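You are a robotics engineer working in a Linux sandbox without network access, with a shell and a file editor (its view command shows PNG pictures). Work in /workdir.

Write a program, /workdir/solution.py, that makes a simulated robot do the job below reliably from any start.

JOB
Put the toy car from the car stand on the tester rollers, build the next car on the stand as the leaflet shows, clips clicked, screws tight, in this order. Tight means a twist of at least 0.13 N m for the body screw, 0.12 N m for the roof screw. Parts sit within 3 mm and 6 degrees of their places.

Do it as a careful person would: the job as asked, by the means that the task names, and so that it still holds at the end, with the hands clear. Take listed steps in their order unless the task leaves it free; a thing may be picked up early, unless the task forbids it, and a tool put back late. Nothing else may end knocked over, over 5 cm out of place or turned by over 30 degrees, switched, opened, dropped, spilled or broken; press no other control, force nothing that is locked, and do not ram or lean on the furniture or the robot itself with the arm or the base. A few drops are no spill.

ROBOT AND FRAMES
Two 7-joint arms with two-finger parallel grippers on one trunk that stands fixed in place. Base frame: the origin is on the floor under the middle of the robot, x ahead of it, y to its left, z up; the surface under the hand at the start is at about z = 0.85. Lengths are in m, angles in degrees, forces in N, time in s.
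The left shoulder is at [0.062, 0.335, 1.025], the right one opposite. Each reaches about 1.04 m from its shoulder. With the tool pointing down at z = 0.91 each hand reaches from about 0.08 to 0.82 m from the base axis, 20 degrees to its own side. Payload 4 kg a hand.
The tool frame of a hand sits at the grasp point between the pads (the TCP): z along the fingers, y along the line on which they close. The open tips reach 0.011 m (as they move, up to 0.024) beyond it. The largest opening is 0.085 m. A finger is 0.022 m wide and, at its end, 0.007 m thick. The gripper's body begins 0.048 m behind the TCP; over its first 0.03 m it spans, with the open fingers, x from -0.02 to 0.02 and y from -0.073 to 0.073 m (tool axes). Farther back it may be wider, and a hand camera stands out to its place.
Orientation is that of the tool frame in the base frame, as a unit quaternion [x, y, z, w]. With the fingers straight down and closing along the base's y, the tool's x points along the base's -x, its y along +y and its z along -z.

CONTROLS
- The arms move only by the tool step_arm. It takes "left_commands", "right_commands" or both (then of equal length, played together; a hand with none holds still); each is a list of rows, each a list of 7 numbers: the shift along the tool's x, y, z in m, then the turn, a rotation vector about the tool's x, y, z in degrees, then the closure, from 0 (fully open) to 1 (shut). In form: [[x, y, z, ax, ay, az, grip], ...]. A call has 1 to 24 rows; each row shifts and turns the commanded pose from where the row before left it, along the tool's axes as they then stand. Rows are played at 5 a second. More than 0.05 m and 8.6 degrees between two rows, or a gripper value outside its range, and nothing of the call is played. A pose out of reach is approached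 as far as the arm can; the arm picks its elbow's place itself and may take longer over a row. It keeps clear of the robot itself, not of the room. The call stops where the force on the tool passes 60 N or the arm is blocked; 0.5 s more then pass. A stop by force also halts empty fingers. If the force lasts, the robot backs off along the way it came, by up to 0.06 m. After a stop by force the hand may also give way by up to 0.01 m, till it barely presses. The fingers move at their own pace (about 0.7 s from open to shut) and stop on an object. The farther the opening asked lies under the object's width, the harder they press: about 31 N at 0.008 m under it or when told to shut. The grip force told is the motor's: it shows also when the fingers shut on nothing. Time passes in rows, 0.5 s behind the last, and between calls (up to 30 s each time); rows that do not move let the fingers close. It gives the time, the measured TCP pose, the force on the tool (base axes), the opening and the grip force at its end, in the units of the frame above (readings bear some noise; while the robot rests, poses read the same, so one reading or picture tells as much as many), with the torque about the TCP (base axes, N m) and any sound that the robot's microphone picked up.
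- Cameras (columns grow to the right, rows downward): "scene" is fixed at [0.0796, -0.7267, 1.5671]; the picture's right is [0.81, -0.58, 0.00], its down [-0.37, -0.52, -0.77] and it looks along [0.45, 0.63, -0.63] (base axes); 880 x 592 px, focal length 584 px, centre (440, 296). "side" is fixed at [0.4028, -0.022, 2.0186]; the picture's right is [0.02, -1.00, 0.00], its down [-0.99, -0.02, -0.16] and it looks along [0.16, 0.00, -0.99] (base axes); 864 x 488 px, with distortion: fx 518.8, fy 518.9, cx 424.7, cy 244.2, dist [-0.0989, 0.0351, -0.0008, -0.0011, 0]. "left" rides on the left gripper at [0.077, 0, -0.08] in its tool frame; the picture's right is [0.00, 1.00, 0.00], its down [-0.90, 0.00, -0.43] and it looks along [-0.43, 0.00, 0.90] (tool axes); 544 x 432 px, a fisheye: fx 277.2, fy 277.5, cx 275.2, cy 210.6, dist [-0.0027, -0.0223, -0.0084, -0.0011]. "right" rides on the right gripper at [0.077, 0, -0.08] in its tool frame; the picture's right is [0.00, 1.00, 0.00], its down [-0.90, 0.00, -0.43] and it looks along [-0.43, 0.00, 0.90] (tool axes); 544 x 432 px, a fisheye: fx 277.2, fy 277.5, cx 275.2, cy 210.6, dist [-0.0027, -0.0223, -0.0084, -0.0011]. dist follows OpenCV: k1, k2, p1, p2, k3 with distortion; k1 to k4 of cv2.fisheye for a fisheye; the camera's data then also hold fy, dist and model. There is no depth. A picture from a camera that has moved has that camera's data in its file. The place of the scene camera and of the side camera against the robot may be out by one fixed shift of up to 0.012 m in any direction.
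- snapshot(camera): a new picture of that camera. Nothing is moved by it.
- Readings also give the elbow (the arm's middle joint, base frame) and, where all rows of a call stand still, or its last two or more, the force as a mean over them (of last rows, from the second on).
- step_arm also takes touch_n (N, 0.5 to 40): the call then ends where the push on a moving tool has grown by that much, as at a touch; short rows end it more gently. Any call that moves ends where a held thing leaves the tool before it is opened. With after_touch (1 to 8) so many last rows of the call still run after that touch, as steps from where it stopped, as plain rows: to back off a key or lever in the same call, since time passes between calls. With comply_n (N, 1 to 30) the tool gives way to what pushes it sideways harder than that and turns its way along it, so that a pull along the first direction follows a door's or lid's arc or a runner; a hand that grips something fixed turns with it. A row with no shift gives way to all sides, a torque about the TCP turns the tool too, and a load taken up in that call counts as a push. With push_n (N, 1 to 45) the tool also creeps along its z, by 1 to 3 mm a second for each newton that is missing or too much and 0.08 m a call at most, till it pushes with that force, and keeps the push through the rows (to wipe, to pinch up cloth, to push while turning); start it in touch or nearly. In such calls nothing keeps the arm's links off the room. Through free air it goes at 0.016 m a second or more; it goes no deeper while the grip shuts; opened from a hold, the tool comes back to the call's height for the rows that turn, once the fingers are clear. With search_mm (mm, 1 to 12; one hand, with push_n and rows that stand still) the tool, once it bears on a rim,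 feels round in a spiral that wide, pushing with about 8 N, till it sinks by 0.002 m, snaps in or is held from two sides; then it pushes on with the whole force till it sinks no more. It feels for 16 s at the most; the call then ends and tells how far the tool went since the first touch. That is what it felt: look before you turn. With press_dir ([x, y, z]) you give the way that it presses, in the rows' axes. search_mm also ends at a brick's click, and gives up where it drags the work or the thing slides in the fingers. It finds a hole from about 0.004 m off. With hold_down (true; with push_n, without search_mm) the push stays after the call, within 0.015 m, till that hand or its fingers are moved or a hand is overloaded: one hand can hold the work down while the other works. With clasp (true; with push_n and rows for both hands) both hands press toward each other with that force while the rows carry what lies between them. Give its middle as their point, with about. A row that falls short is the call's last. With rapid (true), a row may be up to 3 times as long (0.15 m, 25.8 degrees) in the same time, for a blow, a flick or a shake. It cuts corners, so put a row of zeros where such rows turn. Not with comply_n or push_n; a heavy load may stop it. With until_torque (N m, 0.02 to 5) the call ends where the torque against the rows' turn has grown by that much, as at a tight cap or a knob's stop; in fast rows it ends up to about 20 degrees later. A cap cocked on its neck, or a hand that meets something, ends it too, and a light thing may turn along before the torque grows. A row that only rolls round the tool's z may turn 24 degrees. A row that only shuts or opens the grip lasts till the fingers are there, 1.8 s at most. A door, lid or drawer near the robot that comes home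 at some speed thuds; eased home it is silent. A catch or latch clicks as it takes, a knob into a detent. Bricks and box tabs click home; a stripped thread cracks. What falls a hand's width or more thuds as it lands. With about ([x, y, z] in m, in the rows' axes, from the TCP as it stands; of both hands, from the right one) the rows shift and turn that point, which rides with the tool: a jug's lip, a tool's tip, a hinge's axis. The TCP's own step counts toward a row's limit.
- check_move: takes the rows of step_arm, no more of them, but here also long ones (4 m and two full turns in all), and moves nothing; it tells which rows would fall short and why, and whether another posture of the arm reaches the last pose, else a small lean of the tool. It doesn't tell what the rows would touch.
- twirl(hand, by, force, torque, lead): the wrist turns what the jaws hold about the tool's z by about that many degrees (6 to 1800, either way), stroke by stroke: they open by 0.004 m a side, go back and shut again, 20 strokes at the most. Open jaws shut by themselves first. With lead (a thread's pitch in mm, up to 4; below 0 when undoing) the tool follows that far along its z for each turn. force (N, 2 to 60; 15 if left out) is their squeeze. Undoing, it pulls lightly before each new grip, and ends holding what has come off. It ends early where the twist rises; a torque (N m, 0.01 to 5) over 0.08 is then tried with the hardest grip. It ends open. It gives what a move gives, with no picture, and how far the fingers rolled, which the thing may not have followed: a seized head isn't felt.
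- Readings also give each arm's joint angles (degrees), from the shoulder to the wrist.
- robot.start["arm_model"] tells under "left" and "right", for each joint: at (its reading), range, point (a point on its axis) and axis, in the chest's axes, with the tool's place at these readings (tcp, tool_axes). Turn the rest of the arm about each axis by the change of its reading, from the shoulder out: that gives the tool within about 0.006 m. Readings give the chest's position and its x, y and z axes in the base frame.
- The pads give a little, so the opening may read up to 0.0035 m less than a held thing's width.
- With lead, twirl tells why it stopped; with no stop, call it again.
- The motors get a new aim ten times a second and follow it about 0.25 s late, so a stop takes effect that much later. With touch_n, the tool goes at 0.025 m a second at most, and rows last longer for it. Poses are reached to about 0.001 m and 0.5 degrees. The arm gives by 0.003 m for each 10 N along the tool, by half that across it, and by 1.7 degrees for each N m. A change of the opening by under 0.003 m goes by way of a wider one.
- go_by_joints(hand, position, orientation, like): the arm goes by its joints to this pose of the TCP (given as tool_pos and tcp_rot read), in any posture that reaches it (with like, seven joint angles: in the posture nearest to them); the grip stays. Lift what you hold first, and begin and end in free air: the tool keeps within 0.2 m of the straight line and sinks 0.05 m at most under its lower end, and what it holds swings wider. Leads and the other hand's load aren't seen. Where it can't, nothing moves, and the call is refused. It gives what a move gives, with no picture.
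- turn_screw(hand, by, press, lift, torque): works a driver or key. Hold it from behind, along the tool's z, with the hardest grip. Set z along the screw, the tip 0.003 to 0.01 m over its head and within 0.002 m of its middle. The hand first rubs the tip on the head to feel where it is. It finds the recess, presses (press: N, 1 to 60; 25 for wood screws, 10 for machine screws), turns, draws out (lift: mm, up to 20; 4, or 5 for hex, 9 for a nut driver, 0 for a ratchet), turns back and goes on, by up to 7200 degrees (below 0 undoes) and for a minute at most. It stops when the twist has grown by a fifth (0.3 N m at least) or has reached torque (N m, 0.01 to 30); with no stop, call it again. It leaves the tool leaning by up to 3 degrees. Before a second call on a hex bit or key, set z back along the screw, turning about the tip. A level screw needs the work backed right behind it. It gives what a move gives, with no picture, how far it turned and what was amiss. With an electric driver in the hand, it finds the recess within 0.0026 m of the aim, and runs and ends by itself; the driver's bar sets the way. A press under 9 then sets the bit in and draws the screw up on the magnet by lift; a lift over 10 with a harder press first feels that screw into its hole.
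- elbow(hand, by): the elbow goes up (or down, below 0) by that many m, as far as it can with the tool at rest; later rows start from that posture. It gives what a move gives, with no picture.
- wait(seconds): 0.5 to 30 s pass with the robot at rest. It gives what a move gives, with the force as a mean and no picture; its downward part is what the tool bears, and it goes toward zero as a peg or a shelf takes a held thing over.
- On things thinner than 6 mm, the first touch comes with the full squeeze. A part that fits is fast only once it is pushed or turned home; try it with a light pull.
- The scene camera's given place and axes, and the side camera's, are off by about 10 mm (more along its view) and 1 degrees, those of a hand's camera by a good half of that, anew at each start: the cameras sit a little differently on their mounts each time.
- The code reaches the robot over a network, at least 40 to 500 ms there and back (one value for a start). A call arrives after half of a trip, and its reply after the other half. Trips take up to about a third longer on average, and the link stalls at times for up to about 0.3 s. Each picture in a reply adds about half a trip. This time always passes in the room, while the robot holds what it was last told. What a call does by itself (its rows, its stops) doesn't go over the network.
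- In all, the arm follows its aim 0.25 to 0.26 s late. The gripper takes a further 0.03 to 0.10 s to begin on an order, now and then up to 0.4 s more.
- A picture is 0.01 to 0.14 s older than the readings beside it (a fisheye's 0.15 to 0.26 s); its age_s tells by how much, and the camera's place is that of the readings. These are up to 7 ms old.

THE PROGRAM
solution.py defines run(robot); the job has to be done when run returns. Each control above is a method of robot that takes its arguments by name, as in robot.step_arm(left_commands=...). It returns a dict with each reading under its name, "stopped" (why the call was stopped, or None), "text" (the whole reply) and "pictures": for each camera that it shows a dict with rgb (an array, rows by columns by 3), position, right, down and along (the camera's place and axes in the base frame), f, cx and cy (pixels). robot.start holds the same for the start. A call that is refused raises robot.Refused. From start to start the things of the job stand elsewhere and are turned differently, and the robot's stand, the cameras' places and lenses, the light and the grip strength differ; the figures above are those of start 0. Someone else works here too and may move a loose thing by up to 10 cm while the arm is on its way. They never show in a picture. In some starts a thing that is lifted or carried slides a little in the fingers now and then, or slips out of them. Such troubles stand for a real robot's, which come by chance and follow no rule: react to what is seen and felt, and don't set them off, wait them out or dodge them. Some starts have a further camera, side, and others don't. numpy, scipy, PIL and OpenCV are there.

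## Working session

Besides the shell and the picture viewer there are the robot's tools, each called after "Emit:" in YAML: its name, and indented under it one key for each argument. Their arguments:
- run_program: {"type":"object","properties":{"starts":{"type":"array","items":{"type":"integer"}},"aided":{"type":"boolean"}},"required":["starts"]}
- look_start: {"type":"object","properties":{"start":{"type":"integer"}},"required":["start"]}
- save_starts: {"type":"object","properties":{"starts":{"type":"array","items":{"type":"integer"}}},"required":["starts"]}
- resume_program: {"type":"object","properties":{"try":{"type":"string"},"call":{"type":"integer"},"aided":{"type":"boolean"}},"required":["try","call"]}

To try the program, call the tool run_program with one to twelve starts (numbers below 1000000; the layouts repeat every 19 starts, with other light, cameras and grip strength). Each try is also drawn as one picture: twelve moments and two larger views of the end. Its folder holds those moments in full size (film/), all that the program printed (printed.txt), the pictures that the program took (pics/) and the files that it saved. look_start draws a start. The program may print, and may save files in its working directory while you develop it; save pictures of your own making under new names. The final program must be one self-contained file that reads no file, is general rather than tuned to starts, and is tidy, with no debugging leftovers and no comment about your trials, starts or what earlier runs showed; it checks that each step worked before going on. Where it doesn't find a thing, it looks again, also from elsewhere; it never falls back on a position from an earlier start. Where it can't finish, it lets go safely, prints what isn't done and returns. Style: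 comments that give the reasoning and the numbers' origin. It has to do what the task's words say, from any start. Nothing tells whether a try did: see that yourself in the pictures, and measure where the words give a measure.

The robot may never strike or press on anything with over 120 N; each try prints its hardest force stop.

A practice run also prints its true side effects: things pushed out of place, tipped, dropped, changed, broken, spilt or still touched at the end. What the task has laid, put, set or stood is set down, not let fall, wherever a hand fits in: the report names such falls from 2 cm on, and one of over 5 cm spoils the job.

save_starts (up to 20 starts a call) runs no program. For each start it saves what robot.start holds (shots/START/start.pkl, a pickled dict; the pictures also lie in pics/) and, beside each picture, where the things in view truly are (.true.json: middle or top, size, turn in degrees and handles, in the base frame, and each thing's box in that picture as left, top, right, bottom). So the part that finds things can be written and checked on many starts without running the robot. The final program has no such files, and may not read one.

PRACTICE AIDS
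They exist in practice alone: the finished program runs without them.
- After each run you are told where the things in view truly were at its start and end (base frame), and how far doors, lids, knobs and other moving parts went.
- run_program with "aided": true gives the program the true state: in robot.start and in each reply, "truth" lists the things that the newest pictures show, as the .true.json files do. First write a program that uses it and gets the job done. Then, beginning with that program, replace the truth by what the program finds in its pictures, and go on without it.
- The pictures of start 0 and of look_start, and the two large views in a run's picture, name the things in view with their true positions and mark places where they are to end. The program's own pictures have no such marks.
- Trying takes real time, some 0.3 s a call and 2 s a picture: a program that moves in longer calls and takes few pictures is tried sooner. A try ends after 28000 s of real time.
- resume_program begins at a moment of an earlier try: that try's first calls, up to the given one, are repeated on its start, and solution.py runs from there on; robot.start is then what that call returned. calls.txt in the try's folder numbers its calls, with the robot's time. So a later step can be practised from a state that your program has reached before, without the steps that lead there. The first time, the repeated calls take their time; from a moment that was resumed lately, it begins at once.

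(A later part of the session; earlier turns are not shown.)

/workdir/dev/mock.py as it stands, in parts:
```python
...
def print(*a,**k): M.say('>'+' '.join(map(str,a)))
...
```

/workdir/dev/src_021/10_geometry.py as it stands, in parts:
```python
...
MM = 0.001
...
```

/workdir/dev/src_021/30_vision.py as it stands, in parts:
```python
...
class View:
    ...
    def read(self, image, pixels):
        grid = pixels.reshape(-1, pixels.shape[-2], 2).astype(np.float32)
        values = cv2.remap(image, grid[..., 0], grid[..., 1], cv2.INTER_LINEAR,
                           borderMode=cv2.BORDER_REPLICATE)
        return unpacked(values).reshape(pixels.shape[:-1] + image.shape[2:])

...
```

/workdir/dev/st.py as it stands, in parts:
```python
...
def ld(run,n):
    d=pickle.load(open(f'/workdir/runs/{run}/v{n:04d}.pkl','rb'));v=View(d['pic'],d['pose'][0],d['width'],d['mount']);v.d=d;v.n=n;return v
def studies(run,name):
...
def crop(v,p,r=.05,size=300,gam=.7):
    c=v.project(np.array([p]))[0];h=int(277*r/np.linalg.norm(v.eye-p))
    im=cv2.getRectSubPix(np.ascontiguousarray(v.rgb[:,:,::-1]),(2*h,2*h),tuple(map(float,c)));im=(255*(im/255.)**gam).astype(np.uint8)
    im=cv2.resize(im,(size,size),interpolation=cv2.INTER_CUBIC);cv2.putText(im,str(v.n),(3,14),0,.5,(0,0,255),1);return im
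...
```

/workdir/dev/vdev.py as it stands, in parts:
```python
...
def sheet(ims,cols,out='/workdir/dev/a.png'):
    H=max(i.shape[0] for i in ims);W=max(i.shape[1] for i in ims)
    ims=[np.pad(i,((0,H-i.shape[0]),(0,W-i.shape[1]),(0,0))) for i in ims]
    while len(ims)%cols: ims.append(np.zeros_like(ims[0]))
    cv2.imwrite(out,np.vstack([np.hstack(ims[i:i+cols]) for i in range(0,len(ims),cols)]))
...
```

```bash
cd /workdir; for f in dev/st.py dev/vdev.py dev/hook2.py dev/stress.py dev/seg.sh dev/show.py dev/t21.py dev/ed.py dev/mk.sh; do echo "#### $f"; cat $f; done
```

```text
#### dev/st.py
"""helpers: studies of a part in a run. studies(run,name) -> list of (views, line)"""
exec(open('/workdir/dev/vdev.py').read())
import re
cv2.setNumThreads(1)
NAMES={'old car':'toy car','ballast ring':'ballast weight','horn':'horn unit','left seat':'bucket seat','right seat':'bucket seat','body':'body shell','roof':'roof panel','front body screw':'body screw','rear body screw':'body screw'}
def ld(run,n):
    d=pickle.load(open(f'/workdir/runs/{run}/v{n:04d}.pkl','rb'));v=View(d['pic'],d['pose'][0],d['width'],d['mount']);v.d=d;v.n=n;return v
def studies(run,name):
    out=[];snaps=[]
    for l in open(f'/workdir/runs/{run}/log.txt'):
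        m=re.match(r'#(\d+) snap',l)
        if m: snaps.append(int(m.group(1)))
        if l.startswith(f'  STUDY {name} '):
            n=int(re.search(r' n(\d)',l).group(1))
            if n: out.append((snaps[-n:],l.strip()))
    return out
def truth(v,name,near=None):
    t=v.d['truth'];t=t['things'] if isinstance(t,dict) else t
    xs=[x for x in t if x['name']==NAMES.get(name,name)]
    return xs and (min(xs,key=lambda x:np.linalg.norm(np.array(x['centre'])-near)) if near is not None else xs[0])
def crop(v,p,r=.05,size=300,gam=.7):
    c=v.project(np.array([p]))[0];h=int(277*r/np.linalg.norm(v.eye-p))
    im=cv2.getRectSubPix(np.ascontiguousarray(v.rgb[:,:,::-1]),(2*h,2*h),tuple(map(float,c)));im=(255*(im/255.)**gam).astype(np.uint8)
    im=cv2.resize(im,(size,size),interpolation=cv2.INTER_CUBIC);cv2.putText(im,str(v.n),(3,14),0,.5,(0,0,255),1);return im
def setup(v):
    t,d,s=fixtures();P=steps(t,s);T={x.name:x for x in [t,d,s,*P]}
    for k,(p,f) in v.d['state'].items(): T[k].pose,T[k].fixed=p,f
    return T
def others(T,name): return [(x.shape,x.pose) for k,x in T.items() if k not in(name,'stand') and x.pose is not None]
#### dev/vdev.py
import glob,pickle,sys,os
_src=''.join(open(f).read() for f in sorted(glob.glob('/workdir/dev/src/*.py')))
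exec(compile(_src,'src','exec'))
np.set_printoptions(suppress=True,precision=2,linewidth=170)
def mnt(t,r): return frame(CAMERA[:3,:3].T@np.array(t)/1000,turn(r))
M0={'left':mnt([-9.48,.07,4.45],[-.41,-.29,-.66]),'right':mnt([-.45,.67,11.9],[-.33,-.37,.34])}
M10={'left':mnt([4.75,5.5,-1.0],[-.21,-.17,.3])}
M4={'left':mnt([-5.1,.6,12],[-.04,-.68,.2]),'right':mnt([-4.5,-1.95,-1],[.2,.18,-.15])}
def load(f,m=None):
    d=pickle.load(open('/workdir/runs/'+f+'.pkl','rb'));return View(d['pic'],d['pose'][0],d.get('width') or 0.085,m if m is not None else d['mount'])
def draw(v,items,sc=5,pad=15,gam=0.7,size=None,others=()):
    px=np.vstack([v.project(apply(p,s.corners)) for s,p in items])
    lo=np.maximum(px.min(0)-pad,0).astype(int);hi=np.minimum(px.max(0)+pad,v.size).astype(int)
    if (hi-lo<4).any(): return np.zeros((10,10,3),np.uint8)
    if size: sc=size/max(hi-lo)
    im=(255*(v.rgb[lo[1]:hi[1],lo[0]:hi[0],::-1]/255.)**gam).astype(np.uint8)
    im=cv2.resize(im,None,fx=sc,fy=sc,interpolation=cv2.INTER_CUBIC)
    for s,p in items:
        for q in v.edges(s,p,[*others,*[i for i in items if i[0] is not s]])[1]:
            cv2.circle(im,tuple(np.round(((q-lo+.5)*sc-.5)*8).astype(int)),8,(255,0,255),-1,cv2.LINE_AA,3)
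    return im
def sheet(ims,cols,out='/workdir/dev/a.png'):
    H=max(i.shape[0] for i in ims);W=max(i.shape[1] for i in ims)
    ims=[np.pad(i,((0,H-i.shape[0]),(0,W-i.shape[1]),(0,0))) for i in ims]
    while len(ims)%cols: ims.append(np.zeros_like(ims[0]))
    cv2.imwrite(out,np.vstack([np.hstack(ims[i:i+cols]) for i in range(0,len(ims),cols)]))
def pp(T): return f'{T[:3,3]*1000} yaw {yaw_of(T):.2f} tilt {tilt_of(T):.2f}'
def loadrun(run,side=None):
    out=[]
    for f in sorted(glob.glob(f'/workdir/runs/{run}/v*.pkl')):
        d=pickle.load(open(f,'rb'))
        if side and d['side']!=side: continue
        v=View(d['pic'],d['pose'][0],d['width'],d['mount']);v.side=d['side'];v.truth=d['truth'];v.file=f;out.append(v)
    return out
def pm(M): return f'{CAMERA[:3,:3]@M[:3,3]*1000} {turn_vector(M[:3,:3])}'
def survey(s):
    run='013' if s<27 else '017'
    MM_=pickle.load(open('/workdir/dev/mounts.pkl','rb'));vs=loadrun(f'{run}_start{s}')
    for v in vs: v.mount(MM_[s,v.side])
    return vs
def truths(vs):
    out={}
    for v in vs:
        t=v.truth
        if not t: continue
        for x in (t['things'] if isinstance(t,dict) else t):
            c=x.get('centre',x.get('top'));out[x['name'],tuple(c)]=x
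    res={}
    for (n,c),x in out.items():
        res.setdefault(n,[]).append(frame([c[0],c[1],x['foot_top_z'][0] if 'foot_top_z' in x else c[2]],yaw=x.get('yaw',0)))
    return res
def nearest(vs,T,n=6,shape=None):
    c=T[:3,3]+[0,0,0.01];ok=[v for v in vs if v.sees(c)[0]]
    return sorted(ok,key=lambda v:np.linalg.norm(v.eye-c))[:n]
#### dev/hook2.py

# ---- dev hooks: logging and picture saving
import pickle, time, re, sys, traceback
np.set_printoptions(suppress=True,precision=1,linewidth=200)
LOG=open('log.txt','w');NCALL=[0];TRUTH={};T0=time.time();JOB=[None];CLK=[0]
NAMES={'old car':'toy car','ballast ring':'ballast weight','horn':'horn unit','left seat':'bucket seat','right seat':'bucket seat','body':'body shell','roof':'roof panel','front body screw':'body screw','rear body screw':'body screw'}
def log(*a): print(*a,file=LOG,flush=True)
def pp(T): return f'{T[:3,3]*1000} y{yaw_of(T):.1f}'+(f' t{tilt_of(T):.1f}' if tilt_of(T)>.25 else '')
def vs(name,shape,T):
    c=apply(T,shape.middle);xs=TRUTH.get(NAMES.get(name,name))
    if not xs: return ''
    x=min(xs,key=lambda x:np.linalg.norm(np.array(x.get('centre',x.get('top')))-c));p=np.array(x.get('centre',x.get('top')))
    return f" <true-est {(p-c)@T[:3,:3]*1000} y{wrap(x.get('yaw',0)-yaw_of(T)):.0f} t{x.get('tilt',0)}>"
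_call=Arm.call
def _logged(self,control,**k):
    o=_call(self,control,**k);NCALL[0]+=1;CLK[0]=o.get('clock',CLK[0])
    if o.get('truth'):
        t=o['truth'];t=t['things'] if isinstance(t,dict) else t;TRUTH.clear()
        for x in t: TRUTH.setdefault(x['name'],[]).append(x)
    if control=='snapshot':
        T=self.tool;pic=dict(o['pictures'][k['camera']]);J=JOB[0]
        pickle.dump(dict(pic=pic,pose=(T[:3,3],T[:3,:3]),width=self.width,mount=np.eye(4) if self.mount is None else self.mount,truth=o.get('truth'),side=self.side,
            state=J and {t.name:(t.pose,t.fixed) for t in [*J.things,J.stand]},tray=J and J.tray,load=self.load and self.load.name,hold=self.hold,by=[f.name for f in traceback.extract_stack()[-6:-2]]),open(f'v{NCALL[0]:04d}.pkl','wb'))
        log(f'#{NCALL[0]} snap');return o
    extra=' '.join(l for l in o['text'].split('\n') if not l.startswith(('left_','right_','chest','clock','left joints','right joints')))
    extra=re.sub(r'stopped in row \d+ \((left|right) hand\): the force on the tool changed by as much as was asked; the commanded pose now lies on the row.s line, as far along as the tool got','TOUCH',extra)
    lean,yaw=lean_and_yaw(self.tool);s=self.side
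    log(f"#{NCALL[0]} {CLK[0]:.0f}s {s[0]}",'' if control=='step_arm' else control,{a:b for a,b in k.items() if 'commands' not in a and a!='hand'} or '',self.tool[:3,3]*1000,f'y{yaw:.1f}',lean[:2],'F',o[s+'_force'],'Tz',o[s+'_ft_torque'][2],'w',round(self.width*1000,1),o[s+'_grip_force'],
        'J',np.round(o[s+'_joint angles']).astype(int),vs(self.load.name,self.load.shape,self.tool@self.hold) if self.load else '',extra)
    return o
Arm.call=_logged
_fit,_cm,_find,_cal,_ft,_sag=fit,colour_match,find,calibrate,find_tray,sag
def fit(shape,pose,views,*a,**k):
    T,q=_fit(shape,pose,views,*a,**k);who=sys._getframe(1).f_code.co_name
    if who=='track' or who=='<listcomp>' and sys._getframe(2).f_code.co_name=='track': pass
    if 0:
        J=JOB[0];D=inverse(J.chassis.pose)@T;p=J.roof.base if J.roof.base.fixed else J.chassis
        log(f'  TRACK q{q:.2f} moved {D[:2,3]*1000} {yaw_of(D):.1f}'+vs(p.name,p.shape,T@inverse(J.chassis.pose)@p.pose))
    elif who in('confirm','check_place'):
        name=[t.name for t in [*JOB[0].things,JOB[0].stand] if t.shape is shape][0];D=inverse(pose)@T
        log(f'  FIT {who} {name} q{q:.2f} moved {(apply(D,shape.middle)-shape.middle)*1000} r{turn_vector(D[:3,:3])}'+vs(name,shape,T))
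    return T,q
def colour_match(*a):
    m=_cm(*a);who=sys._getframe(1).f_code.co_name
    if who in('confirm','check_place'): log(f'  COL {who} {m:.2f}')
    return m
def find(kind,*a,**k):
    f=_find(kind,*a,**k);name=[t.name for t in [*JOB[0].things,JOB[0].stand] if t.shape is kind.shape and t.kind.colour==kind.colour][0]
    log('  FIND',name,kind.levels,' | '.join(f'{s:.2f} {pp(T)}' for s,T in f[:3]));return f
def find_tray(*a):
    T=_ft(*a);log('  FIND tray',None if T is None else pp(T));return T
def calibrate(v):
    M,n=_cal(v);log('  MOUNT',CAMERA[:3,:3]@M[:3,3]*1000,n);return M,n
def wrapm(cls,name,after=None,before=None):
    f=getattr(cls,name)
    def g(self,*a,**k):
        if before: before(self,*a,**k)
        r=f(self,*a,**k)
        if after: after(self,r,*a,**k)
        return r
    setattr(cls,name,g)
wrapm(Job,'run',before=lambda J:JOB.__setitem__(0,J),after=lambda J,r:log('END',CLK[0],'s real',round(time.time()-T0),'rss',__import__('resource').getrusage(0).ru_maxrss//1024))
wrapm(Job,'persist',before=lambda J,n,s:log(f'== {n} at #{NCALL[0]} {CLK[0]:.0f}s real {time.time()-T0:.0f}'))
wrapm(Job,'straighten',before=lambda J:log('  CAR',pp(inverse(J.stand.pose)@J.chassis.pose)),after=lambda J,r:log('  CAR',r,pp(inverse(J.stand.pose)@J.chassis.pose),'stand',pp(J.stand.pose)))
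wrapm(Bench,'study',after=lambda J,r,p,g:log(f'  STUDY {p.name} {r[0]:.2f} {pp(r[1])} from {pp(inverse(g)@r[1])} n{len(r[2])}'+vs(p.name,p.shape,r[1])))
wrapm(Job,'plan',after=lambda J,m,p:log(f'  PLAN {m.arm.side} g{[*p.grasps,*p.spares].index(m.grasp)} c{m.cost:.1f}','final' if m.final else 'RELAY '+pp(m.end)))
wrapm(Job,'press_in',after=lambda J,r,A,p:log(f'  PRESS {p.name} {r}',(inverse(p.goal)@A.tool@A.hold)[:3,3]*1000,A.heard))
wrapm(Job,'follow_slip',before=lambda J,A,v:(setattr(A,'h0',A.hold),log('  HOLD'+vs(A.load.name,A.load.shape,v.tool@A.hold))),after=lambda J,r,A,v:A.h0 is A.hold or log('  SLIP',pp(inverse(A.h0)@A.hold)))
def _tr(J,r,*a,**k):
    if J.chassis.fixed:
        D=inverse(J.c0)@J.chassis.pose;p=J.roof.base if J.roof.base.fixed else J.chassis
        log(f'  TRACK n{len(a[0])} moved {D[:2,3]*1000} {yaw_of(D):.1f}'+vs(p.name,p.shape,p.pose))
wrapm(Job,'track',before=lambda J,*a,**k:setattr(J,'c0',J.chassis.pose),after=_tr)
wrapm(Bench,'route',after=lambda J,w,A,g:A.load and log(f'  ROUTE {A.load.name} lift {(w[1,2]-w[0,2])*1000:.0f} low',np.round([(A.load.room.lowest(pose_at(k)@A.hold)-BENCH)*1000 for k in w[1::4]]).astype(int).tolist()))
wrapm(Arm,'unwind',before=lambda A:log('  UNWIND',A.side,A.reply[A.side+'_joint angles']))
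_ti=Trouble.__init__
def _t(self,*a): _ti(self,*a);log('  TROUBLE',*a)
Trouble.__init__=_t
_run=run
def run(robot):
    try: _run(robot)
    except Exception: log(traceback.format_exc());print(traceback.format_exc()[-400:])
#### dev/stress.py

# ---- dev stress: drop parts on purpose to practise the recovery
ATTEMPTS=6
SR=[None];DONE=set();DROP=[None]
_travel=Bench.travel
def travel(J,arm,goal,rest=False):
    if SR[0] is None: SR[0]=np.random.default_rng(int(abs(J.left.reply['left_tool_pos'][0]*1e4+J.right.reply['right_tool_pos'][1]*1e8)))
    if arm.load and arm.load.name not in DONE:
        DONE.add(arm.load.name);r=SR[0]
        if r.random()<.5: DROP[0]=[arm,0 if r.random()<.35 else r.uniform(.05,.9),0]
    return _travel(J,arm,goal,rest)
Bench.travel=travel
_pl=Arm._play
def _play(A,poses,**o):
    d=DROP[0]
    if d and d[0] is A and A.load:
        d[2]+=1
        if d[2]==(1 if d[1]==0 else 2):
            DROP[0]=None;k=max(0,len(poses)-2) if d[1]==0 else int(d[1]*len(poses));k=min(k,len(poses)-1)
            if k: _pl(A,poses[:k])
            log(f'  DROP {A.load.name} share {d[1]:.2f} low {(A.load.room.lowest(A.tool@A.hold)-BENCH)*1000:.0f} at',pp(A.tool@A.hold))
            w=A.width;A.set_opening(w+(3.3 if A.load.name=='front axle' else 8)*MM);_pl(A,[poses[k]]*3)
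            A.set_opening(0);_pl(A,[A.aim]);log('  DROP failed');poses=poses[k:]
    return _pl(A,poses,**o)
Arm._play=_play
Job.tighten=lambda J,s:None
_sv=Bench.survey
def survey(J):
    if J.surveys>=2: raise Trouble('no more surveys')
    _sv(J)
Bench.survey=survey
_lo=Job.let_go
def run(robot):
    J=Job(robot);JOB[0]=J;bad=[]
    try:
        for p in J.parts:
            if 'screw' in p.name and p.name!='front body screw' and SR[0].random()<.6: continue
            if not J.persist(p.name,functools.partial(J.mount,p)):
                bad.append(p.name)
                if p.name in('chassis','body') or p.name=='roof': break
            if CLK[0]>2000: break
    except Exception: log(traceback.format_exc());print(traceback.format_exc()[-400:])
    log('END',bad,CLK[0],'s real',round(time.time()-T0),'rss',__import__('resource').getrusage(0).ru_maxrss//1024);print('bad',bad)
#### dev/seg.sh
# usage: seg.sh run_start 'part name' [all]
f=/workdir/runs/$1/log.txt
awk -v p="== $2 at" 'index($0,p)==1{on=1;print;next} /^==/{on=0} on' $f | if [ -n "$3" ]; then grep -v " snap$" | sed -E 's/ J \[[^]]*\]//; s/ +/ /g'; else grep -v "^#" | sed -E 's/ +/ /g'; fi | cut -c1-${W:-210}
#### dev/show.py
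"""show.py run_start call... : raw views side by side"""
exec(open('/workdir/dev/vdev.py').read())
r=sys.argv[1];ims=[]
for c in sys.argv[2:]:
    d=pickle.load(open(f'/workdir/runs/{r}/v{int(c):04d}.pkl','rb'));im=np.ascontiguousarray(np.array(d['pic']['rgb'],np.uint8)[:,:,2::-1]);cv2.putText(im,c,(5,20),0,.7,(0,255,255),2);ims.append(im)
sheet(ims,min(3,len(ims)))
#### dev/t21.py
exec(open('/workdir/dev/st.py').read())
ims=[]
for run in ['021_start59','021_start60','021_start62','021_start63','021_start65']:
    S=studies(run,'motor axle')
    for ns,l in S[(0 if run[-2:]=='59' else 1):3]:
        print(run,ns,l[:150])
        for n in ns:
            v=ld(run,n);x=truth(v,'motor axle')
            if x: ims.append(crop(v,np.array(x['centre']),.045,270))
print(x)
sheet(ims,6)
#### dev/ed.py
def sub(f,a,b,n=1):
    p='/workdir/dev/src/'+f;s=open(p).read();assert s.count(a)>=1,(f,a);assert n!=1 or s.count(a)==1,(f,a,s.count(a));open(p,'w').write(s.replace(a,b))
def between(f,a,b,new):
    p='/workdir/dev/src/'+f;s=open(p).read();i=s.index(a);j=s.index(b,i);open(p,'w').write(s[:i]+new+s[j:])
#### dev/mk.sh
cd /workdir; cat dev/src/*.py dev/hook2.py > solution.py
```

```bash
cd /workdir; cat dev/cover.py; wc -l dev/mock.py; df -h /workdir | tail -1; du -sh runs
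```

```text
"""Planner coverage: random toppled poses. usage: cover.py layoutStart n partIndex..."""
src=open('/workdir/dev/mock.py').read().split('_plan=Job.plan')[0];exec(src)
s,n=int(sys.argv[1]),int(sys.argv[2])
M=Mock(s,0);J=Job(M);M.bind(J)
for t,o in zip(J.things,M.objs): t.pose=o.pose
J.stand.pose=M.stand;J.tray=find_tray(0,0);J.overview=M.V
J.note_footing();home={p:p.pose for p in J.parts}
ROOM=[0];_nm=Planner.next_move
def nm(P): ROOM[0]=P.room;return _nm(P)
Planner.next_move=nm
def why(part,P,pts):
    out=[]
    for k,g in enumerate([*part.grasps,*part.spares]):
        best=None
        for tw in part.kind.twins(P):
            T=tw@inverse(g.hold)
            if T[2,2]>-.47: continue
            low=(hand_solid(g.width).lowest(T)-min(part.shape.lowest(P),BENCH+.004))*1000
            gap=min(hand_solid(w).gap(T,pts,.008) for w in(g.width,g.opening))*1000
            r=''.join(a.side[0] for a in J.arms if a.reaches(T) and a.extends_to(raised(T,.045)))
            e=(low>.5,bool(r),gap,f'g{k}:L{np.degrees(np.arccos(min(1,-T[2,2]))):.0f} {r or "-"} {gap:.0f}'+('' if low>.5 else f' low{low:.1f}'))
            best=max(best,e) if best else e
        if best: out.append(best)
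    return ' | '.join(b[3] for b in sorted(out)[::-1][:4])
rng=np.random.default_rng(1)
for i in map(int,sys.argv[3:]):
    part=J.parts[i]
    for k,p in enumerate(J.parts): p.pose=p.goal if k<i else home[p]
    spots=fs(J,part);J.free_spots=lambda p:spots;pts=J.obstacles(part);res=[];t0=time.time()
    while len(res)<n:
        rest=part.kind.rests[-1 if 'axle' in part.name else rng.integers(1,len(part.kind.rests))]
        a=home[part][:2,3];xy=a+rng.uniform(0,.9)*(J.stand.pose[:2,3]-a)+rng.normal(0,.025,2)
        q=apply(inverse(J.tray),[*xy,BENCH]);z=BENCH+(.004 if abs(q[0])<.093 and abs(q[1])<.245 else 0)
        P=shifted(frame(yaw=rng.uniform(0,360))@rest,[*xy,z])
        if part.shape.gap(P,pts)<.0005 or q[0]<-.135 or flat_distance(xy,J.stand.pose[:3,3])<.03 or BACK_ROW.gap(J.tray,np.array([[*xy,BENCH+.053]]))<.02: continue
        part.pose=P;chain=''
        try:
            for step in range(5):
                m=J.plan(part);chain+=('C' if ROOM[0]<0 else '')+m.arm.side[0]
                if m.final: break
                part.pose=m.end
            else: chain+='?'
        except Trouble: chain+='!'
        res.append(chain)
        if chain[-1] in'!?' or 'C' in chain: print('   ',chain,'tray xy',(q[:2]*1000).round(),'z',(P[:3,2]).round(1),'x',P[:3,0].round(1),f'gap {part.shape.gap(P,pts)*1000:.0f}',why(part,P,pts))
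    print(part.name,f'{(time.time()-t0)/n:.0f}s',' '.join(res),flush=True)
132 dev/mock.py
/dev/vda        252G  5.4G   76G   7% /
3.9G	runs
```

```bash
cd /workdir; W=190 sh dev/seg.sh 021_start63 'front body screw' | head -40; echo; W=190 sh dev/seg.sh 021_start65 'front body screw' | head -30
```

```text
== front body screw at #620 1539s real 2154
 FIND front body screw (0, 4) 0.69 [596.2 103. 849.2] y-0.6
 STUDY front body screw 0.69 [596.2 103. 849.2] y-0.6 from [ 0.2 -0. 0.2] y-0.3 n2 <true-est [-0.2 0. 0.7] y113 t0>
 PLAN left g2 c6.4 final
 FIT confirm front body screw q0.77 moved [-0.3 0.3 -0. ] r[-0. -0. 0.3] <true-est [ 0.3 -0.2 0.7] y22 t0>
 COL confirm 0.90
 FIT confirm front body screw q0.73 moved [-0.2 0.1 0. ] r[-0. 0. 0.1] <true-est [0.2 0.1 0.7] y22 t0>
 ROUTE front body screw lift 27 low [26, 30, 50, 70, 90, 90]
 DROP front body screw share 0.87 low 91 at [670.7 266.6 940.9] y-17.8 t0.5
 TROUBLE it slipped out of the fingers
 TRACK n2 moved [-0.2 -0. ] -0.3 <true-est [0.7 0.7 0.2] y-0 t0>
 STUDY front body screw 0.00 [671.2 269.1 850. ] y-19.1 from [0. 0. 0.] y0.0 n0 <true-est [-111.8 -4.9 -7.1] y71 t90>
 FIND front body screw (0, 4) 0.50 [540.2 319.7 853. ] y52.7 t86.0 | 0.32 [632.4 153.4 850. ] y23.5 t78.4
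 FIND front body screw (4, 28) 0.49 [539.9 319.4 853.6] y53.6 t87.1
 FIND front body screw (28, 52) 0.29 [647.8 123.6 904.4] y102.4 t84.7 | 0.22 [686.9 155.8 911.4] y-75.7 t94.4 | 0.19 [638.2 168.8 907.4] y8.5 t77.4
 FIND front body screw (52, 92) 0.31 [642. 157.5 941. ] y-0.1 t5.1 | 0.23 [673.6 170.9 912.8] y-23.9 t84.4
 FIND front body screw (0, 4) 0.29 [571.8 321.3 853.3] y-38.0 t76.7
 STUDY front body screw 0.49 [540.9 319.8 855. ] y49.4 t85.3 from [0.6 2. 0.7] y-1.9 t1.7 n2 <true-est [ 0.5 -0.5 15.7] y3 t90>
 PLAN left g14 c9.3 RELAY [536.3 333.8 857.5] y0.0 t90.0
 FIT confirm front body screw q0.65 moved [-0.3 -0. -0.5] r[2.8 1.8 0.1] <true-est [ 0.3 0.3 16.2] y0 t90>
 COL confirm 0.90
 FIT confirm front body screw q0.57 moved [-0.1 -0. 0. ] r[ 0.3 1.1 -0. ] <true-est [ 0.3 -0.4 15.7] y1 t90>
 ROUTE front body screw lift 25 low [24, 24, 24]
 TRACK n2 moved [-0. 0.] 0.1 <true-est [0.7 0.6 0.2] y-0 t0>
 FIND front body screw (0, 4) 0.36 [537.2 293.5 857.2] y-179.5 t90.6
 STUDY front body screw 0.49 [537.3 334.5 855.7] y-1.1 t86.5 from [ 0.1 -1.5 -1.1] y-0.6 t3.8 n2 <true-est [ 0. -0.5 16.4] y1 t90>
 PLAN left g7 c11.3 RELAY [526.3 331.3 849.8] y30.0
 FIT confirm front body screw q0.66 moved [ 0. -0.1 -0.1] r[-0.6 -0. 0.1] <true-est [ 0.5 -0.1 16.5] y90 t90>
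 COL confirm 0.90
 FIT confirm front body screw q0.60 moved [ 0.1 -0.1 0.1] r[-0.5 -0.4 0.1] <true-est [ 0.6 -0.1 16.3] y90 t90>
 ROUTE front body screw lift 25 low [24, 24, 24, 24, 24, 24]
 TROUBLE there was nothing to set it on
 ROUTE front body screw lift 39 low [24, 24, 24, 24, 24, 24]
 TRACK n2 moved [0.1 0.2] -0.1 <true-est [0.6 0.4 0.2] y-0 t0>
 FIND front body screw (0, 4) 0.27 [524.8 318.3 865.8] y63.9 t114.0
 STUDY front body screw 0.49 [538.7 334. 857.3] y-89.3 t89.6 from [-1.7 0.8 -0. ] y1.2 t4.1 n2 <true-est [ 0.5 -0.1 15.9] y90 t90>
 PLAN left g7 c11.3 RELAY [526.3 331.3 849.8] y30.0
 FIT confirm front body screw q0.64 moved [ 0. -0.5 -0.3] r[-1. 0.7 -0.1] <true-est [ 0.2 0.1 16.2] y91 t90>
 COL confirm 0.90
 FIT confirm front body screw q0.55 moved [-0. -0.2 -0.1] r[0. 0.4 0.1] <true-est [ 0.4 0.1 16. ] y92 t90>

== front body screw at #796 1993s real 2821
 FIND front body screw (0, 4) 0.74 [362.3 49.2 850. ] y0.8
 STUDY front body screw 0.75 [362.3 49.2 850. ] y3.2 from [ 0.2 -0. 0.2] y1.6 n2 <true-est [ 0.6 -0.2 -0.1] y-109 t0>
 PLAN left g0 c3.5 final
 FIT confirm front body screw q0.78 moved [ 0.2 -0.1 -0.1] r[ 0. -0. 0.5] <true-est [ 0.1 -0.5 -0. ] y-155 t0>
 COL confirm 0.90
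 FIT confirm front body screw q0.79 moved [ 0.1 0. -0.1] r[ 0. -0. 0.2] <true-est [ 0.2 -0.6 0. ] y-154 t0>
 ROUTE front body screw lift 25 low [24, 24, 26, 28, 26, 24, 25, 45, 65, 85, 90, 92]
 DROP front body screw share 0.17 low 26 at [395.2 100.1 876.1] y62.6
 TROUBLE it slipped out of the fingers
 TRACK n2 moved [0.2 0. ] -0.1 <true-est [0.3 0.7 0.2] y0 t0>
 FIND front body screw (0, 4) 0.48 [435. 105.9 857.7] y-82.3 t77.4
 STUDY front body screw 0.48 [435. 105.9 857.7] y-82.3 t77.4 from [ -2.2 -31.1 7.7] y-150.6 t77.4 n2 <true-est [-0.2 -0.2 15.7] y0 t100>
 PLAN left g15 c19.4 RELAY [436.3 253.8 857.5] y0.0 t90.0
 FIT confirm front body screw q0.64 moved [-0.3 0.1 -0.6] r[3. 0.3 0.1] <true-est [-0. 0.5 16.3] y2 t100>
 COL confirm 0.84
 FIT confirm front body screw q0.55 moved [ 0. -0. -0.1] r[ 0.4 -0.9 -0. ] <true-est [ 0. -0. 15.8] y3 t100>
 ROUTE front body screw lift 24 low [26, 28, 26, 26, 24]
 TRACK n2 moved [-0.2 0.2] -0.0 <true-est [0.5 0.5 0.2] y0 t0>
 FIND front body screw (0, 4) 0.34 [434.7 205.3 864.5] y-177.8 t93.9
 STUDY front body screw 0.48 [435.3 253.5 855.9] y1.5 t86.5 from [-1. -1.6 -0.1] y-0.9 t4.0 n2 <true-est [ 0.5 -0.7 15.4] y1 t90>
 PLAN right g7 c11.4 RELAY [436.3 251.3 849.8] y60.0
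 FIT confirm front body screw q0.72 moved [ 0. 0.4 -0.9] r[0.5 1.2 0.1] <true-est [ 0.3 0.2 16.3] y90 t90>
 COL confirm 0.89
 FIT confirm front body screw q0.60 moved [-0. 0.2 -0. ] r[ 0.4 0.1 -0.2] <true-est [ 0.7 0.4 15.5] y90 t90>
 ROUTE front body screw lift 25 low [24, 25, 25, 23, 24, 24, 24]
 TROUBLE there was nothing to set it on
 ROUTE front body screw lift 39 low [24, 24, 24, 23, 25, 24, 24]
 TRACK n2 moved [ 0.1 -0.1] 0.1 <true-est [0.4 0.7 0.2] y0 t0>
 FIND front body screw (0, 4) 0.63 [437.1 209.4 857.7] y-177.0 t90.3
```

```bash
cd /workdir; W=190 sh dev/seg.sh 021_start59 'roof' | head -24; echo; W=190 sh dev/seg.sh 021_start60 'roof' | head -24; echo;  W=190 sh dev/seg.sh 021_start62 'dashboard' | head -30
```

```text
== roof at #720 1753s real 2432
 FIND roof (0, 18) 0.75 [ 349.5 -322.9 865.6] y0.1
 STUDY roof 0.75 [ 349.5 -322.9 865.6] y0.1 from [ 0.8 -0.1 0.1] y0.1 n2 <true-est [ 0.5 -0.1 -0.1] y-0 t0>
 PLAN right g0 c10.7 final
 FIT confirm roof q0.84 moved [ 0.4 -0.4 -0. ] r[0. 0. 0.1] <true-est [ 0.1 0.2 -0.1] y-0 t0>
 COL confirm 0.85
 FIT confirm roof q0.79 moved [ 0.2 -0.2 -0. ] r[-0. -0. 0.1] <true-est [ 0.3 0. -0.1] y-0 t0>
 ROUTE roof lift 25 low [40, 40, 30, 30, 30, 37, 52, 39, 34, 40, 36, 42, 62, 82, 102, 113, 111]
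 DROP roof share 0.77 low 90 at [557.9 158.3 940.4] y-28.9 t1.2
 TROUBLE it slipped out of the fingers
 TRACK n2 moved [-0.6 -0.3] -0.5 <true-est [0.4 0.5 0.2] y0 t0>
 STUDY roof 0.00 [567.5 179.3 850. ] y-30.1 from [0. 0. 0.] y0.0 n0 <true-est [ 16.8 -103.9 6.5] y48 t168>
 FIND roof (0, 18) 0.41 [529.9 81.3 852. ] y-161.9
 FIND roof (4, 28) 0.49 [530.9 81.3 852. ] y-161.9 t11.0
 FIND roof (28, 52) 
 FIND roof (52, 92) 
 FIND roof (0, 4) 0.29 [532.4 83.6 850.5] y-155.1
 STUDY roof 0.53 [531. 81.2 852.1] y-162.2 t12.4 from [-0.1 0.1 0.1] y-0.7 t3.6 n2 <true-est [-0.7 0.1 4.4] y-180 t168>
 TROUBLE no hand can get at it
 TRACK n2 moved [-0.1 -0.1] -0.0 <true-est [0.6 0.5 0.2] y0 t0>
 FIND roof (0, 4) 0.29 [530.6 80.9 851.5] y-151.3
 STUDY roof 0.55 [531.4 81.3 852.1] y-162.1 t12.4 from [-0.4 0.1 -0.1] y0.1 n2 <true-est [-0.3 0.1 4.5] y-180 t168>
 TROUBLE no hand can get at it
 TRACK n2 moved [0.2 0.1] 0.0 <true-est [0.4 0.4 0.2] y0 t0>

== roof at #454 1020s real 1470
 FIND roof (0, 18) 0.74 [ 398.6 -272.7 865.6] y0.1
 STUDY roof 0.74 [ 398.6 -272.7 865.6] y0.0 from [0.2 0.3 0.8] y0.1 n2 <true-est [ 0.4 -0.3 -0.1] y-0 t0>
 PLAN right g0 c10.6 final
 FIT confirm roof q0.83 moved [ 0.2 -0.3 0.1] r[0. 0. 0.1] <true-est [ 0.1 -0. -0.2] y-0 t0>
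 COL confirm 0.86
 FIT confirm roof q0.80 moved [ 0.1 -0.1 0. ] r[-0. 0. -0.] <true-est [ 0.2 -0.2 -0.1] y-0 t0>
 ROUTE roof lift 24 low [40, 39, 30, 29, 29, 33, 46, 38, 34, 39, 35, 46, 66, 87, 107, 112, 111]
 DROP roof share 0.37 low 44 at [497.6 -48. 894.5] y-15.2 t2.3
 TROUBLE it slipped out of the fingers
 TRACK n2 moved [-0.4 -0. ] 0.2 <true-est [0.5 1.3 0.2] y0 t0>
 FIND roof (0, 18) 0.16 [499.2 -49.3 866.3] y-29.4
 STUDY roof 0.27 [498.7 -50.2 866.1] y-22.9 t9.2 from [ -1.3 -24.6 16.1] y-6.3 t9.2 n2 <true-est [-2. 0.1 -1.5] y7 t22>
 FIND roof (0, 18) 0.50 [497.9 -48.4 864.8] y-15.6
 FIND roof (4, 28) 0.72 [495.5 -49.8 863. ] y-13.9 t17.6
 FIND roof (28, 52) 0.58 [497.1 -48.9 865.8] y-14.1 t8.8
 FIND roof (52, 92) 0.19 [500.3 -46.4 901.7] y-12.9 t0.6
 FIND roof (0, 18) 0.19 [495.6 -48.9 866.6] y-26.9
 STUDY roof 0.69 [495.7 -49.9 864.3] y-14.0 t22.5 from [-0. -0.2 1.4] y-0.2 t4.9 n2 <true-est [-0.1 0.1 0.5] y-2 t22>
 TROUBLE no hand can get at it
 TRACK n2 moved [0.1 0.4] -0.1 <true-est [0.4 0.9 0.2] y0 t0>
 FIND roof (0, 18) 0.18 [495.4 -48.7 866.4] y-28.1
 STUDY roof 0.67 [496. -49.7 864.4] y-14.1 t22.4 from [0.1 0.2 0.2] y-0.0 n2 <true-est [-0.2 -0.1 0.3] y-2 t22>
 TROUBLE no hand can get at it

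== dashboard at #774 1775s real 2505
 FIND dashboard (0, 5) 0.25 [ 357. -252.3 872.8] y109.1 t89.4
 STUDY dashboard 0.63 [ 354.8 -240.1 854. ] y109.6 from [-0.3 0.2 0.4] y-179.7 n2 <true-est [-0.3 -0.2 -0.2] y-1 t0>
 PLAN left g3 c1.6 final
 FIT confirm dashboard q0.80 moved [-0.1 -0.3 -0.1] r[-0. 0. -0.2] <true-est [-0.2 0.1 -0.1] y-0 t0>
 COL confirm 0.76
 FIT confirm dashboard q0.82 moved [-0. -0.1 0.1] r[-0. 0. 0.] <true-est [-0.2 -0.1 -0.3] y-1 t0>
 ROUTE dashboard lift 20 low [24, 24, 24, 24, 24, 24, 28, 24, 30, 35, 35, 45, 65, 77, 79, 66]
 DROP dashboard share 0.79 low 76 at [534.6 186.9 925.8] y-59.5
 TROUBLE it slipped out of the fingers
 TRACK n2 moved [-0. -0.2] -0.1 <true-est [ 0.4 -0.3 0.7] y0 t0>
 STUDY dashboard 0.00 [550.6 201.4 850. ] y-51.4 from [0. 0. 0.] y0.0 n0 <true-est [ 222.1 -432.7 3.8] y160 t0>
 FIND dashboard (0, 5) 0.35 [510.9 105.9 852.6] y-134.8
 FIND dashboard (4, 28) 0.35 [510.7 106. 852.7] y-135.8 t1.1
 FIND dashboard (28, 52) 
 FIND dashboard (52, 92) 0.15 [592.7 278.7 925.8] y-31.0 t92.4
 FIND dashboard (0, 5) 0.29 [501.1 99.2 869.3] y43.1 t90.4
 STUDY dashboard 0.36 [511.1 105.7 850.5] y-133.9 from [ 0.1 0.3 -2. ] y1.0 n2 <true-est [359.5 124.2 3.2] y-117 t0>
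 PLAN left g4 c5.1 final
 FIT confirm dashboard q0.63 moved [-0.1 -0.1 0. ] r[ 0. -0. 0.4] <true-est [360.4 121.9 3.1] y-117 t0>
 COL confirm 0.54
 FIT confirm dashboard q0.64 moved [-0.1 -0. -0. ] r[ 0. -0. 0.2] <true-est [359.9 123.2 3. ] y-117 t0>
 ROUTE dashboard lift 39 low [39, 58, 69, 76, 79]
 HOLD <true-est [ 75.1 -523.5 -59.2] y143 t0>
 TRACK n1 moved [-0.2 0.1] -0.2 <true-est [ 0.5 -0.4 0.7] y0 t0>
 PRESS dashboard False [0.3 0.5 8.3] 
 PRESS dashboard False [0.7 0.7 8.4] 
 HOLD <true-est [ 77.1 -523.6 -61. ] y143 t0>
 TRACK n1 moved [0.1 0.1] -0.0 <true-est [ 0.5 -0.5 0.7] y0 t0>
 PRESS dashboard False [-0.2 0.1 8.3] 
```

```bash
cd /workdir; W=230 sh dev/seg.sh 021_start63 'front body screw' all | awk '/PLAN left g7/{n++} n==1' | head -30; W=230 sh dev/seg.sh 021_start65 'front body screw' | tail -22
```

```text
 PLAN left g7 c11.3 RELAY [526.3 331.3 849.8] y30.0
#676 1680s l [537.2 298.3 906.9] y89.8 [26.5 -0.4] F [-0.2, 0.0, 0.4] Tz 0.01 w 23.1 0.0 
 FIT confirm front body screw q0.66 moved [ 0. -0.1 -0.1] r[-0.6 -0. 0.1] <true-est [ 0.5 -0.1 16.5] y90 t90>
 COL confirm 0.90
 FIT confirm front body screw q0.60 moved [ 0.1 -0.1 0.1] r[-0.5 -0.4 0.1] <true-est [ 0.6 -0.1 16.3] y90 t90>
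#678 1684s l [538.4 298.3 895.2] y89.7 [26.1 -0.3] F [0.2, -0.4, -0.5] Tz 0.03 w 23.1 0.0 
#679 1686s l [537.3 298.2 895.4] y90.3 [26. -0.1] F [-0.5, -0.1, -0.6] Tz -0.01 w 23.1 0.1 
#680 1688s l {'touch_n': 5} [537.2 297.9 878.4] y90.3 [26. -0.1] F [0.3, 0.3, -0.2] Tz -0.01 w 23.1 0.0 
#681 1689s l [537.2 298. 878.3] y90.3 [26. -0.1] F [-0.1, 0.3, 0.3] Tz 0.02 w 14.3 38.9 
 ROUTE front body screw lift 25 low [24, 24, 24, 24, 24, 24]
#682 1691s l [537.8 298.3 903.2] y90.3 [26. -0.1] F [0.4, -0.2, 0.8] Tz -0.01 w 14.3 38.9 <true-est [ 0.5 0.1 16.6] y90 t90> 
#683 1696s l [509.2 321. 907.9] y-149.9 [ 30.2 -51.9] F [1.2, -0.5, -0.6] Tz 0.0 w 14.3 39.2 <true-est [ 0.1 -0.3 15.9] y136 t176> 
#684 1701s l {'touch_n': 3} [509.6 321.5 872.8] y-149.9 [ 30.2 -51.9] F [-0.3, -0.9, -0.1] Tz -0.03 w 14.3 39.0 <true-est [ 0. 0.3 16. ] y135 t176> 
 TROUBLE there was nothing to set it on
 ROUTE front body screw lift 39 low [24, 24, 24, 24, 24, 24]
#685 1703s l [509.8 320.6 911.3] y-149.9 [ 30.2 -51.9] F [-0.1, -0.4, 0.1] Tz 0.02 w 14.3 38.9 <true-est [ 0.7 -0.2 16.5] y135 t176> 
#686 1708s l [537.6 298.4 897.7] y90.7 [25.5 0. ] F [-0.7, 0.0, 0.4] Tz 0.02 w 14.3 39.0 <true-est [ 0.8 0.4 15.5] y90 t91> 
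#687 1711s l {'touch_n': 3} [538.1 297.5 878.4] y90.8 [26. -0.1] F [-0.3, 0.1, 1.4] Tz 0.0 w 14.3 38.7 <true-est [ 0.6 -0.2 15.8] y90 t90> TOUCH
#688 1713s l [538. 297.5 878.3] y90.8 [26. -0.1] F [-0.2, 0.4, -0.2] Tz -0.04 w 20.3 0.1 
#689 1715s l [537.3 297.4 923.3] y90.8 [26. -0.1] F [0.3, -0.3, 0.0] Tz 0.03 w 20.3 0.0 
#690 1717s l [537.6 296.7 963.5] y90.8 [26. -0.1] F [0.0, 0.4, -0.6] Tz 0.0 w 20.3 0.1 
#691 1721s l [ 692.7 301.7 1000.1] y25.8 [-0.4 0.4] F [1.3, -0.8, -0.3] Tz 0.02 w 60.3 0.0 
#693 1727s l [ 693.7 301.5 1000. ] y-155.9 [ 0.1 -0.3] F [-0.2, -0.3, -0.2] Tz -0.03 w 60.3 0.0 
#694 1728s l [693.6 301.5 999.9] y-154.5 [ 0.1 -0.3] F [-1.0, 0.2, -0.5] Tz -0.01 w 60.3 0.0 
 TRACK n2 moved [0.1 0.2] -0.1 <true-est [0.6 0.4 0.2] y-0 t0>
#696 1732s l [543.7 316.7 929.9] y151.4 [ 6.9 12.7] F [0.4, -0.1, 0.4] Tz 0.01 w 60.3 0.1 
#698 1738s l [533.8 321.5 944.5] y-38.8 [ -6.3 -11.3] F [0.6, 0.2, 0.1] Tz -0.01 w 60.3 0.1 
#699 1740s l [533. 321.9 930.2] y-28.5 [ -7. -12.8] F [-0.2, 0.1, 0.7] Tz 0.0 w 60.3 0.0 
 FIND front body screw (0, 4) 0.27 [524.8 318.3 865.8] y63.9 t114.0
 STUDY front body screw 0.49 [538.7 334. 857.3] y-89.3 t89.6 from [-1.7 0.8 -0. ] y1.2 t4.1 n2 <true-est [ 0.5 -0.1 15.9] y90 t90>
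 FIND front body screw (0, 4) 0.63 [437.1 209.4 857.7] y-177.0 t90.3
 STUDY front body screw 0.63 [437.1 209.4 857.7] y-177.0 t90.3 from [ 0.7 -0.2 44.4] y-100.2 t177.2 n2 <true-est [-0.5 -0.6 0.5] y180 t90>
 PLAN left g12 c11.2 RELAY [436.3 231.3 849.8] y-90.0
 FIT confirm front body screw q0.78 moved [ 0. -0. 0.4] r[0.9 0.8 0.1] <true-est [-0.5 -0.6 0.1] y-180 t90>
 COL confirm 0.76
 FIT confirm front body screw q0.73 moved [-0. -0. 0.1] r[0.7 0.2 0.2] <true-est [-0.4 -0.6 0.4] y-179 t90>
 ROUTE front body screw lift 24 low [24, 26, 24, 24, 24, 24]
 TRACK n2 moved [-0.1 0. ] 0.0 <true-est [0.5 0.6 0.2] y0 t0>
 FIND front body screw (0, 4) 0.70 [435.4 231.2 849.6] y-1.3
 STUDY front body screw 0.71 [435.4 231.2 849.6] y-85.0 from [-0.2 -0.2 0. ] y5.0 n2 <true-est [0.3 0.6 0.3] y160 t0>
 PLAN left g0 c3.5 final
 FIT confirm front body screw q0.68 moved [-0.2 -0.4 -0.1] r[0. 0. 0.3] <true-est [ 0. -0.2 0.3] y-5 t0>
 COL confirm 0.90
 FIT confirm front body screw q0.72 moved [-0.1 -0.2 -0.2] r[0. 0. 0.2] <true-est [-0. -0.5 0.5] y-5 t0>
 ROUTE front body screw lift 25 low [24, 24, 24, 35, 55, 75, 90, 91]
 HOLD <true-est [ 0.3 0.2 -0.1] y-6 t0>
 TRACK n1 moved [ 0.5 -0.5] -0.1 <true-est [0.1 1.2 0.2] y0 t0>
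 PRESS front body screw True [-1.1 0.1 0.2] 
 FIT check_place front body screw q0.88 moved [ 1. 0.4 -0. ] r[-0. -0. 0.3] <true-est [-0.1 -0.2 0.1] y-6 t0>
 COL check_place 0.89
 TRACK n1 moved [-0.7 -0.6] -0.5 <true-est [-0.1 1.2 0.2] y-0 t0>
END ['old car', 'motor axle', 'front axle'] 2312.2 s real 3188 rss 360
```

```bash
cd /workdir; grep -h "RELAY" runs/0{19,20,21}*/log.txt | wc -l; for r in runs/0{19,20,21}*; do awk -v r=$r '/^==/{p=$2" "$3} /RELAY/{print r,p,$0}' $r/log.txt; done | grep screw | cut -c1-140
```

```text
38
```

```bash
cd /workdir; for r in runs/020*; do echo $r $(tail -3 $r/printed.txt | tr '\n' ';' | cut -c1-230) $(grep END $r/log.txt); done; for r in runs/0{19,20,21}*; do awk -v r=$r '/^==/{p=$2" "$3;d=0;n++} /DROP/{d=1} /slipped/{if(!d)print r,n,p; d=0}' $r/log.txt; done
```

```text
runs/020_start50 right seat: it was not found;right seat: it was not found;not done: right seat, dashboard, body, front body screw, rear body screw, roof, roof screw, centring the new car; END 1691.6 s real 3010
runs/020_start51 rear body screw: it did not go in;rear body screw: it did not go in;not done: rear body screw, roof, roof screw, centring the new car; END 2680.4 s real 3985
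runs/020_start52 old car: it is no longer where it was seen;all done; END 1411.6 s real 2226
runs/020_start53 all done; END 1355.9 s real 2192
runs/020_start54 all done; END 1370.0 s real 2233
runs/020_start55 all done; END 1233.0 s real 1976
runs/020_start56 ballast ring: it did not go in;body: it slipped out of the fingers;all done; END 1607.2 s real 2803
runs/020_start57 motor axle: it was not found;motor axle: it was not found;not done: motor axle, front axle, horn, ballast ring, left seat, right seat, dashboard, body, front body screw, rear body screw, roof, roof screw, centring the new car; END 1540.7 s real 2530
runs/019_start42 3 motor axle
runs/019_start42 3 motor axle
runs/020_start50 1 old car
runs/020_start50 8 right seat
runs/020_start56 10 body at
runs/020_start57 3 motor axle
runs/020_start57 3 motor axle
runs/021_start59 1 old car
runs/021_start61 2 chassis at
runs/021_start62 3 motor axle
```

```bash
cd /workdir; cat > dev/t22.py <<'E'
exec(open('/workdir/dev/st.py').read())
ims=[]
def show(run,name,k,p,r=.04):
    ns,l=studies(run,name)[k];print(run,ns,l[:140])
    for n in ns: ims.append(crop(ld(run,n),np.array(p)*MM,r,330))
show('021_start62','dashboard',1,(511,105.7,868))
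show('021_start59','roof',1,(531,81,855),.05)
show('021_start60','roof',2,(496,-50,868),.05)
show('021_start63','front body screw',1,(540,310,857),.035)
sheet(ims,4)
E
python3 dev/t22.py
```

```text
021_start62 [807, 810] STUDY dashboard 0.36 [511.1 105.7 850.5] y-133.9 from [ 0.1  0.3 -2. ] y1.0 n2 <true-est [359.5 124.2   3.2] y-117 t0>
021_start59 [754, 757] STUDY roof 0.53 [531.   81.2 852.1] y-162.2 t12.4 from [-0.1  0.1  0.1] y-0.7 t3.6 n2 <true-est [-0.7  0.1  4.4] y-180 t168>
021_start60 [493, 496] STUDY roof 0.69 [495.7 -49.9 864.3] y-14.0 t22.5 from [-0.  -0.2  1.4] y-0.2 t4.9 n2 <true-est [-0.1  0.1  0.5] y-2 t22>
021_start63 [651, 654] STUDY front body screw 0.49 [540.9 319.8 855. ] y49.4 t85.3 from [0.6 2.  0.7] y-1.9 t1.7 n2 <true-est [ 0.5 -0.5 15.7] y3 t90>
```

View /workdir/dev/a.png

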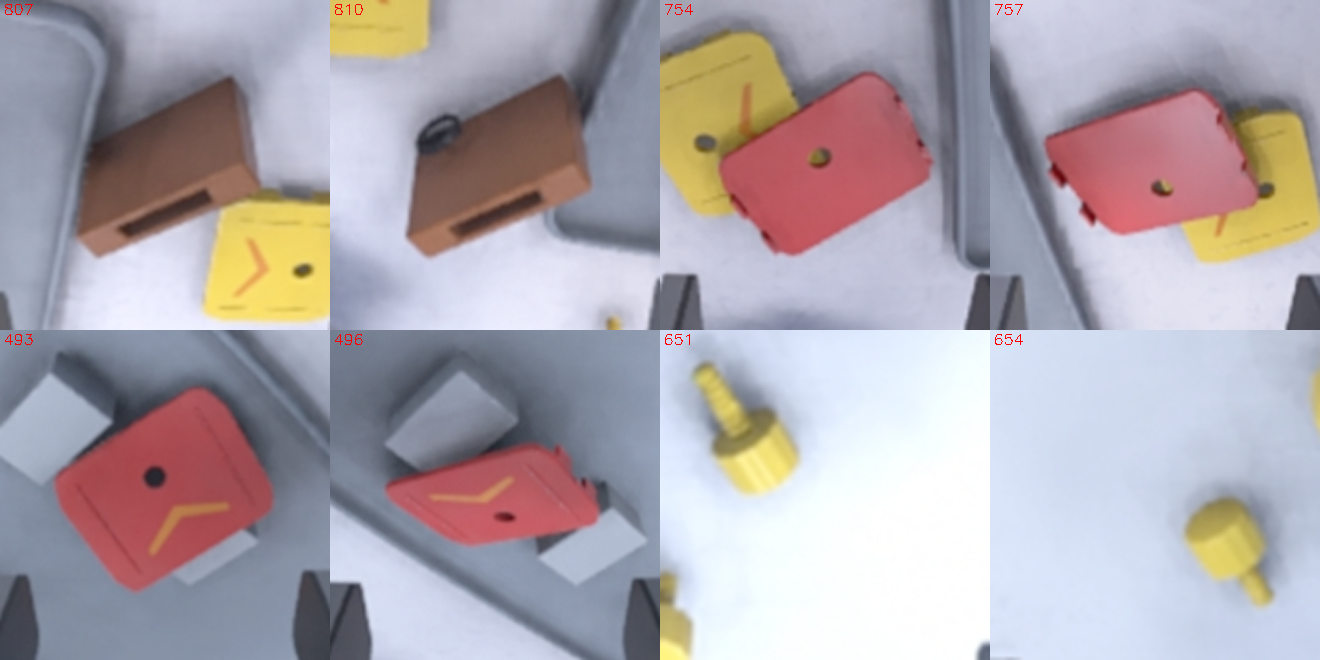

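```bash
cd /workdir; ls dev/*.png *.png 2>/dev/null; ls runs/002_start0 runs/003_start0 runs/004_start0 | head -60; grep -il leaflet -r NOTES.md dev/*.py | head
```

```text
dev/a.png
dev/b.png
dev/c.png
runs/002_start0:
axles_top.pkl
body_top.pkl
calls.txt
car_a.pkl
car_b.pkl
car_top.pkl
chassis_a.pkl
chassis_top.pkl
film
film.png
leaf0.pkl
leaf1.pkl
leaf2.pkl
pics
printed.txt
roof_a.pkl
roof_top.pkl
solution.py
tester.pkl

runs/003_start0:
calls.txt
film
film.png
leaf00.pkl
leaf01.pkl
leaf02.pkl
leaf03.pkl
leaf10.pkl
leaf11.pkl
leaf12.pkl
leaf13.pkl
leaf20.pkl
leaf21.pkl
leaf22.pkl
leaf23.pkl
pics
printed.txt
solution.py

runs/004_start0:
calls.txt
film
film.png
leaf00.pkl
leaf01.pkl
leaf02.pkl
leaf03.pkl
leaf10.pkl
leaf11.pkl
leaf12.pkl
leaf13.pkl
pics
printed.txt
solution.py
NOTES.md
```

```bash
cd /workdir; ls runs/003_start0/pics runs/004_start0/pics; python3 - <<'E'
import cv2,glob,numpy as np
fs=sorted(glob.glob('/workdir/runs/003_start0/pics/*.png'))
fs=[f for f in fs if '000_' not in f][:12]
ims=[cv2.resize(cv2.imread(f),(408,324)) for f in fs]
while len(ims)%4: ims.append(ims[0]*0)
cv2.imwrite('/workdir/dev/a.png',np.vstack([np.hstack(ims[i:i+4]) for i in range(0,len(ims),4)]))
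E
```

```text
runs/003_start0/pics:
000_left.json
000_left.png
000_right.json
000_right.png
000_scene.json
000_scene.png
000_side.json
000_side.png
005_left.json
005_left.png
008_left.json
008_left.png
012_left.json
012_left.png
015_left.json
015_left.png
019_left.json
019_left.png
022_left.json
022_left.png
026_left.json
026_left.png
029_left.json
029_left.png
033_left.json
033_left.png
036_left.json
036_left.png
040_left.json
040_left.png
043_left.json
043_left.png

runs/004_start0/pics:
000_left.json
000_left.png
000_right.json
000_right.png
000_scene.json
000_scene.png
000_side.json
000_side.png
006_left.json
006_left.png
010_left.json
010_left.png
013_left.json
013_left.png
017_left.json
017_left.png
020_left.json
020_left.png
024_left.json
024_left.png
027_left.json
027_left.png
031_left.json
031_left.png
```

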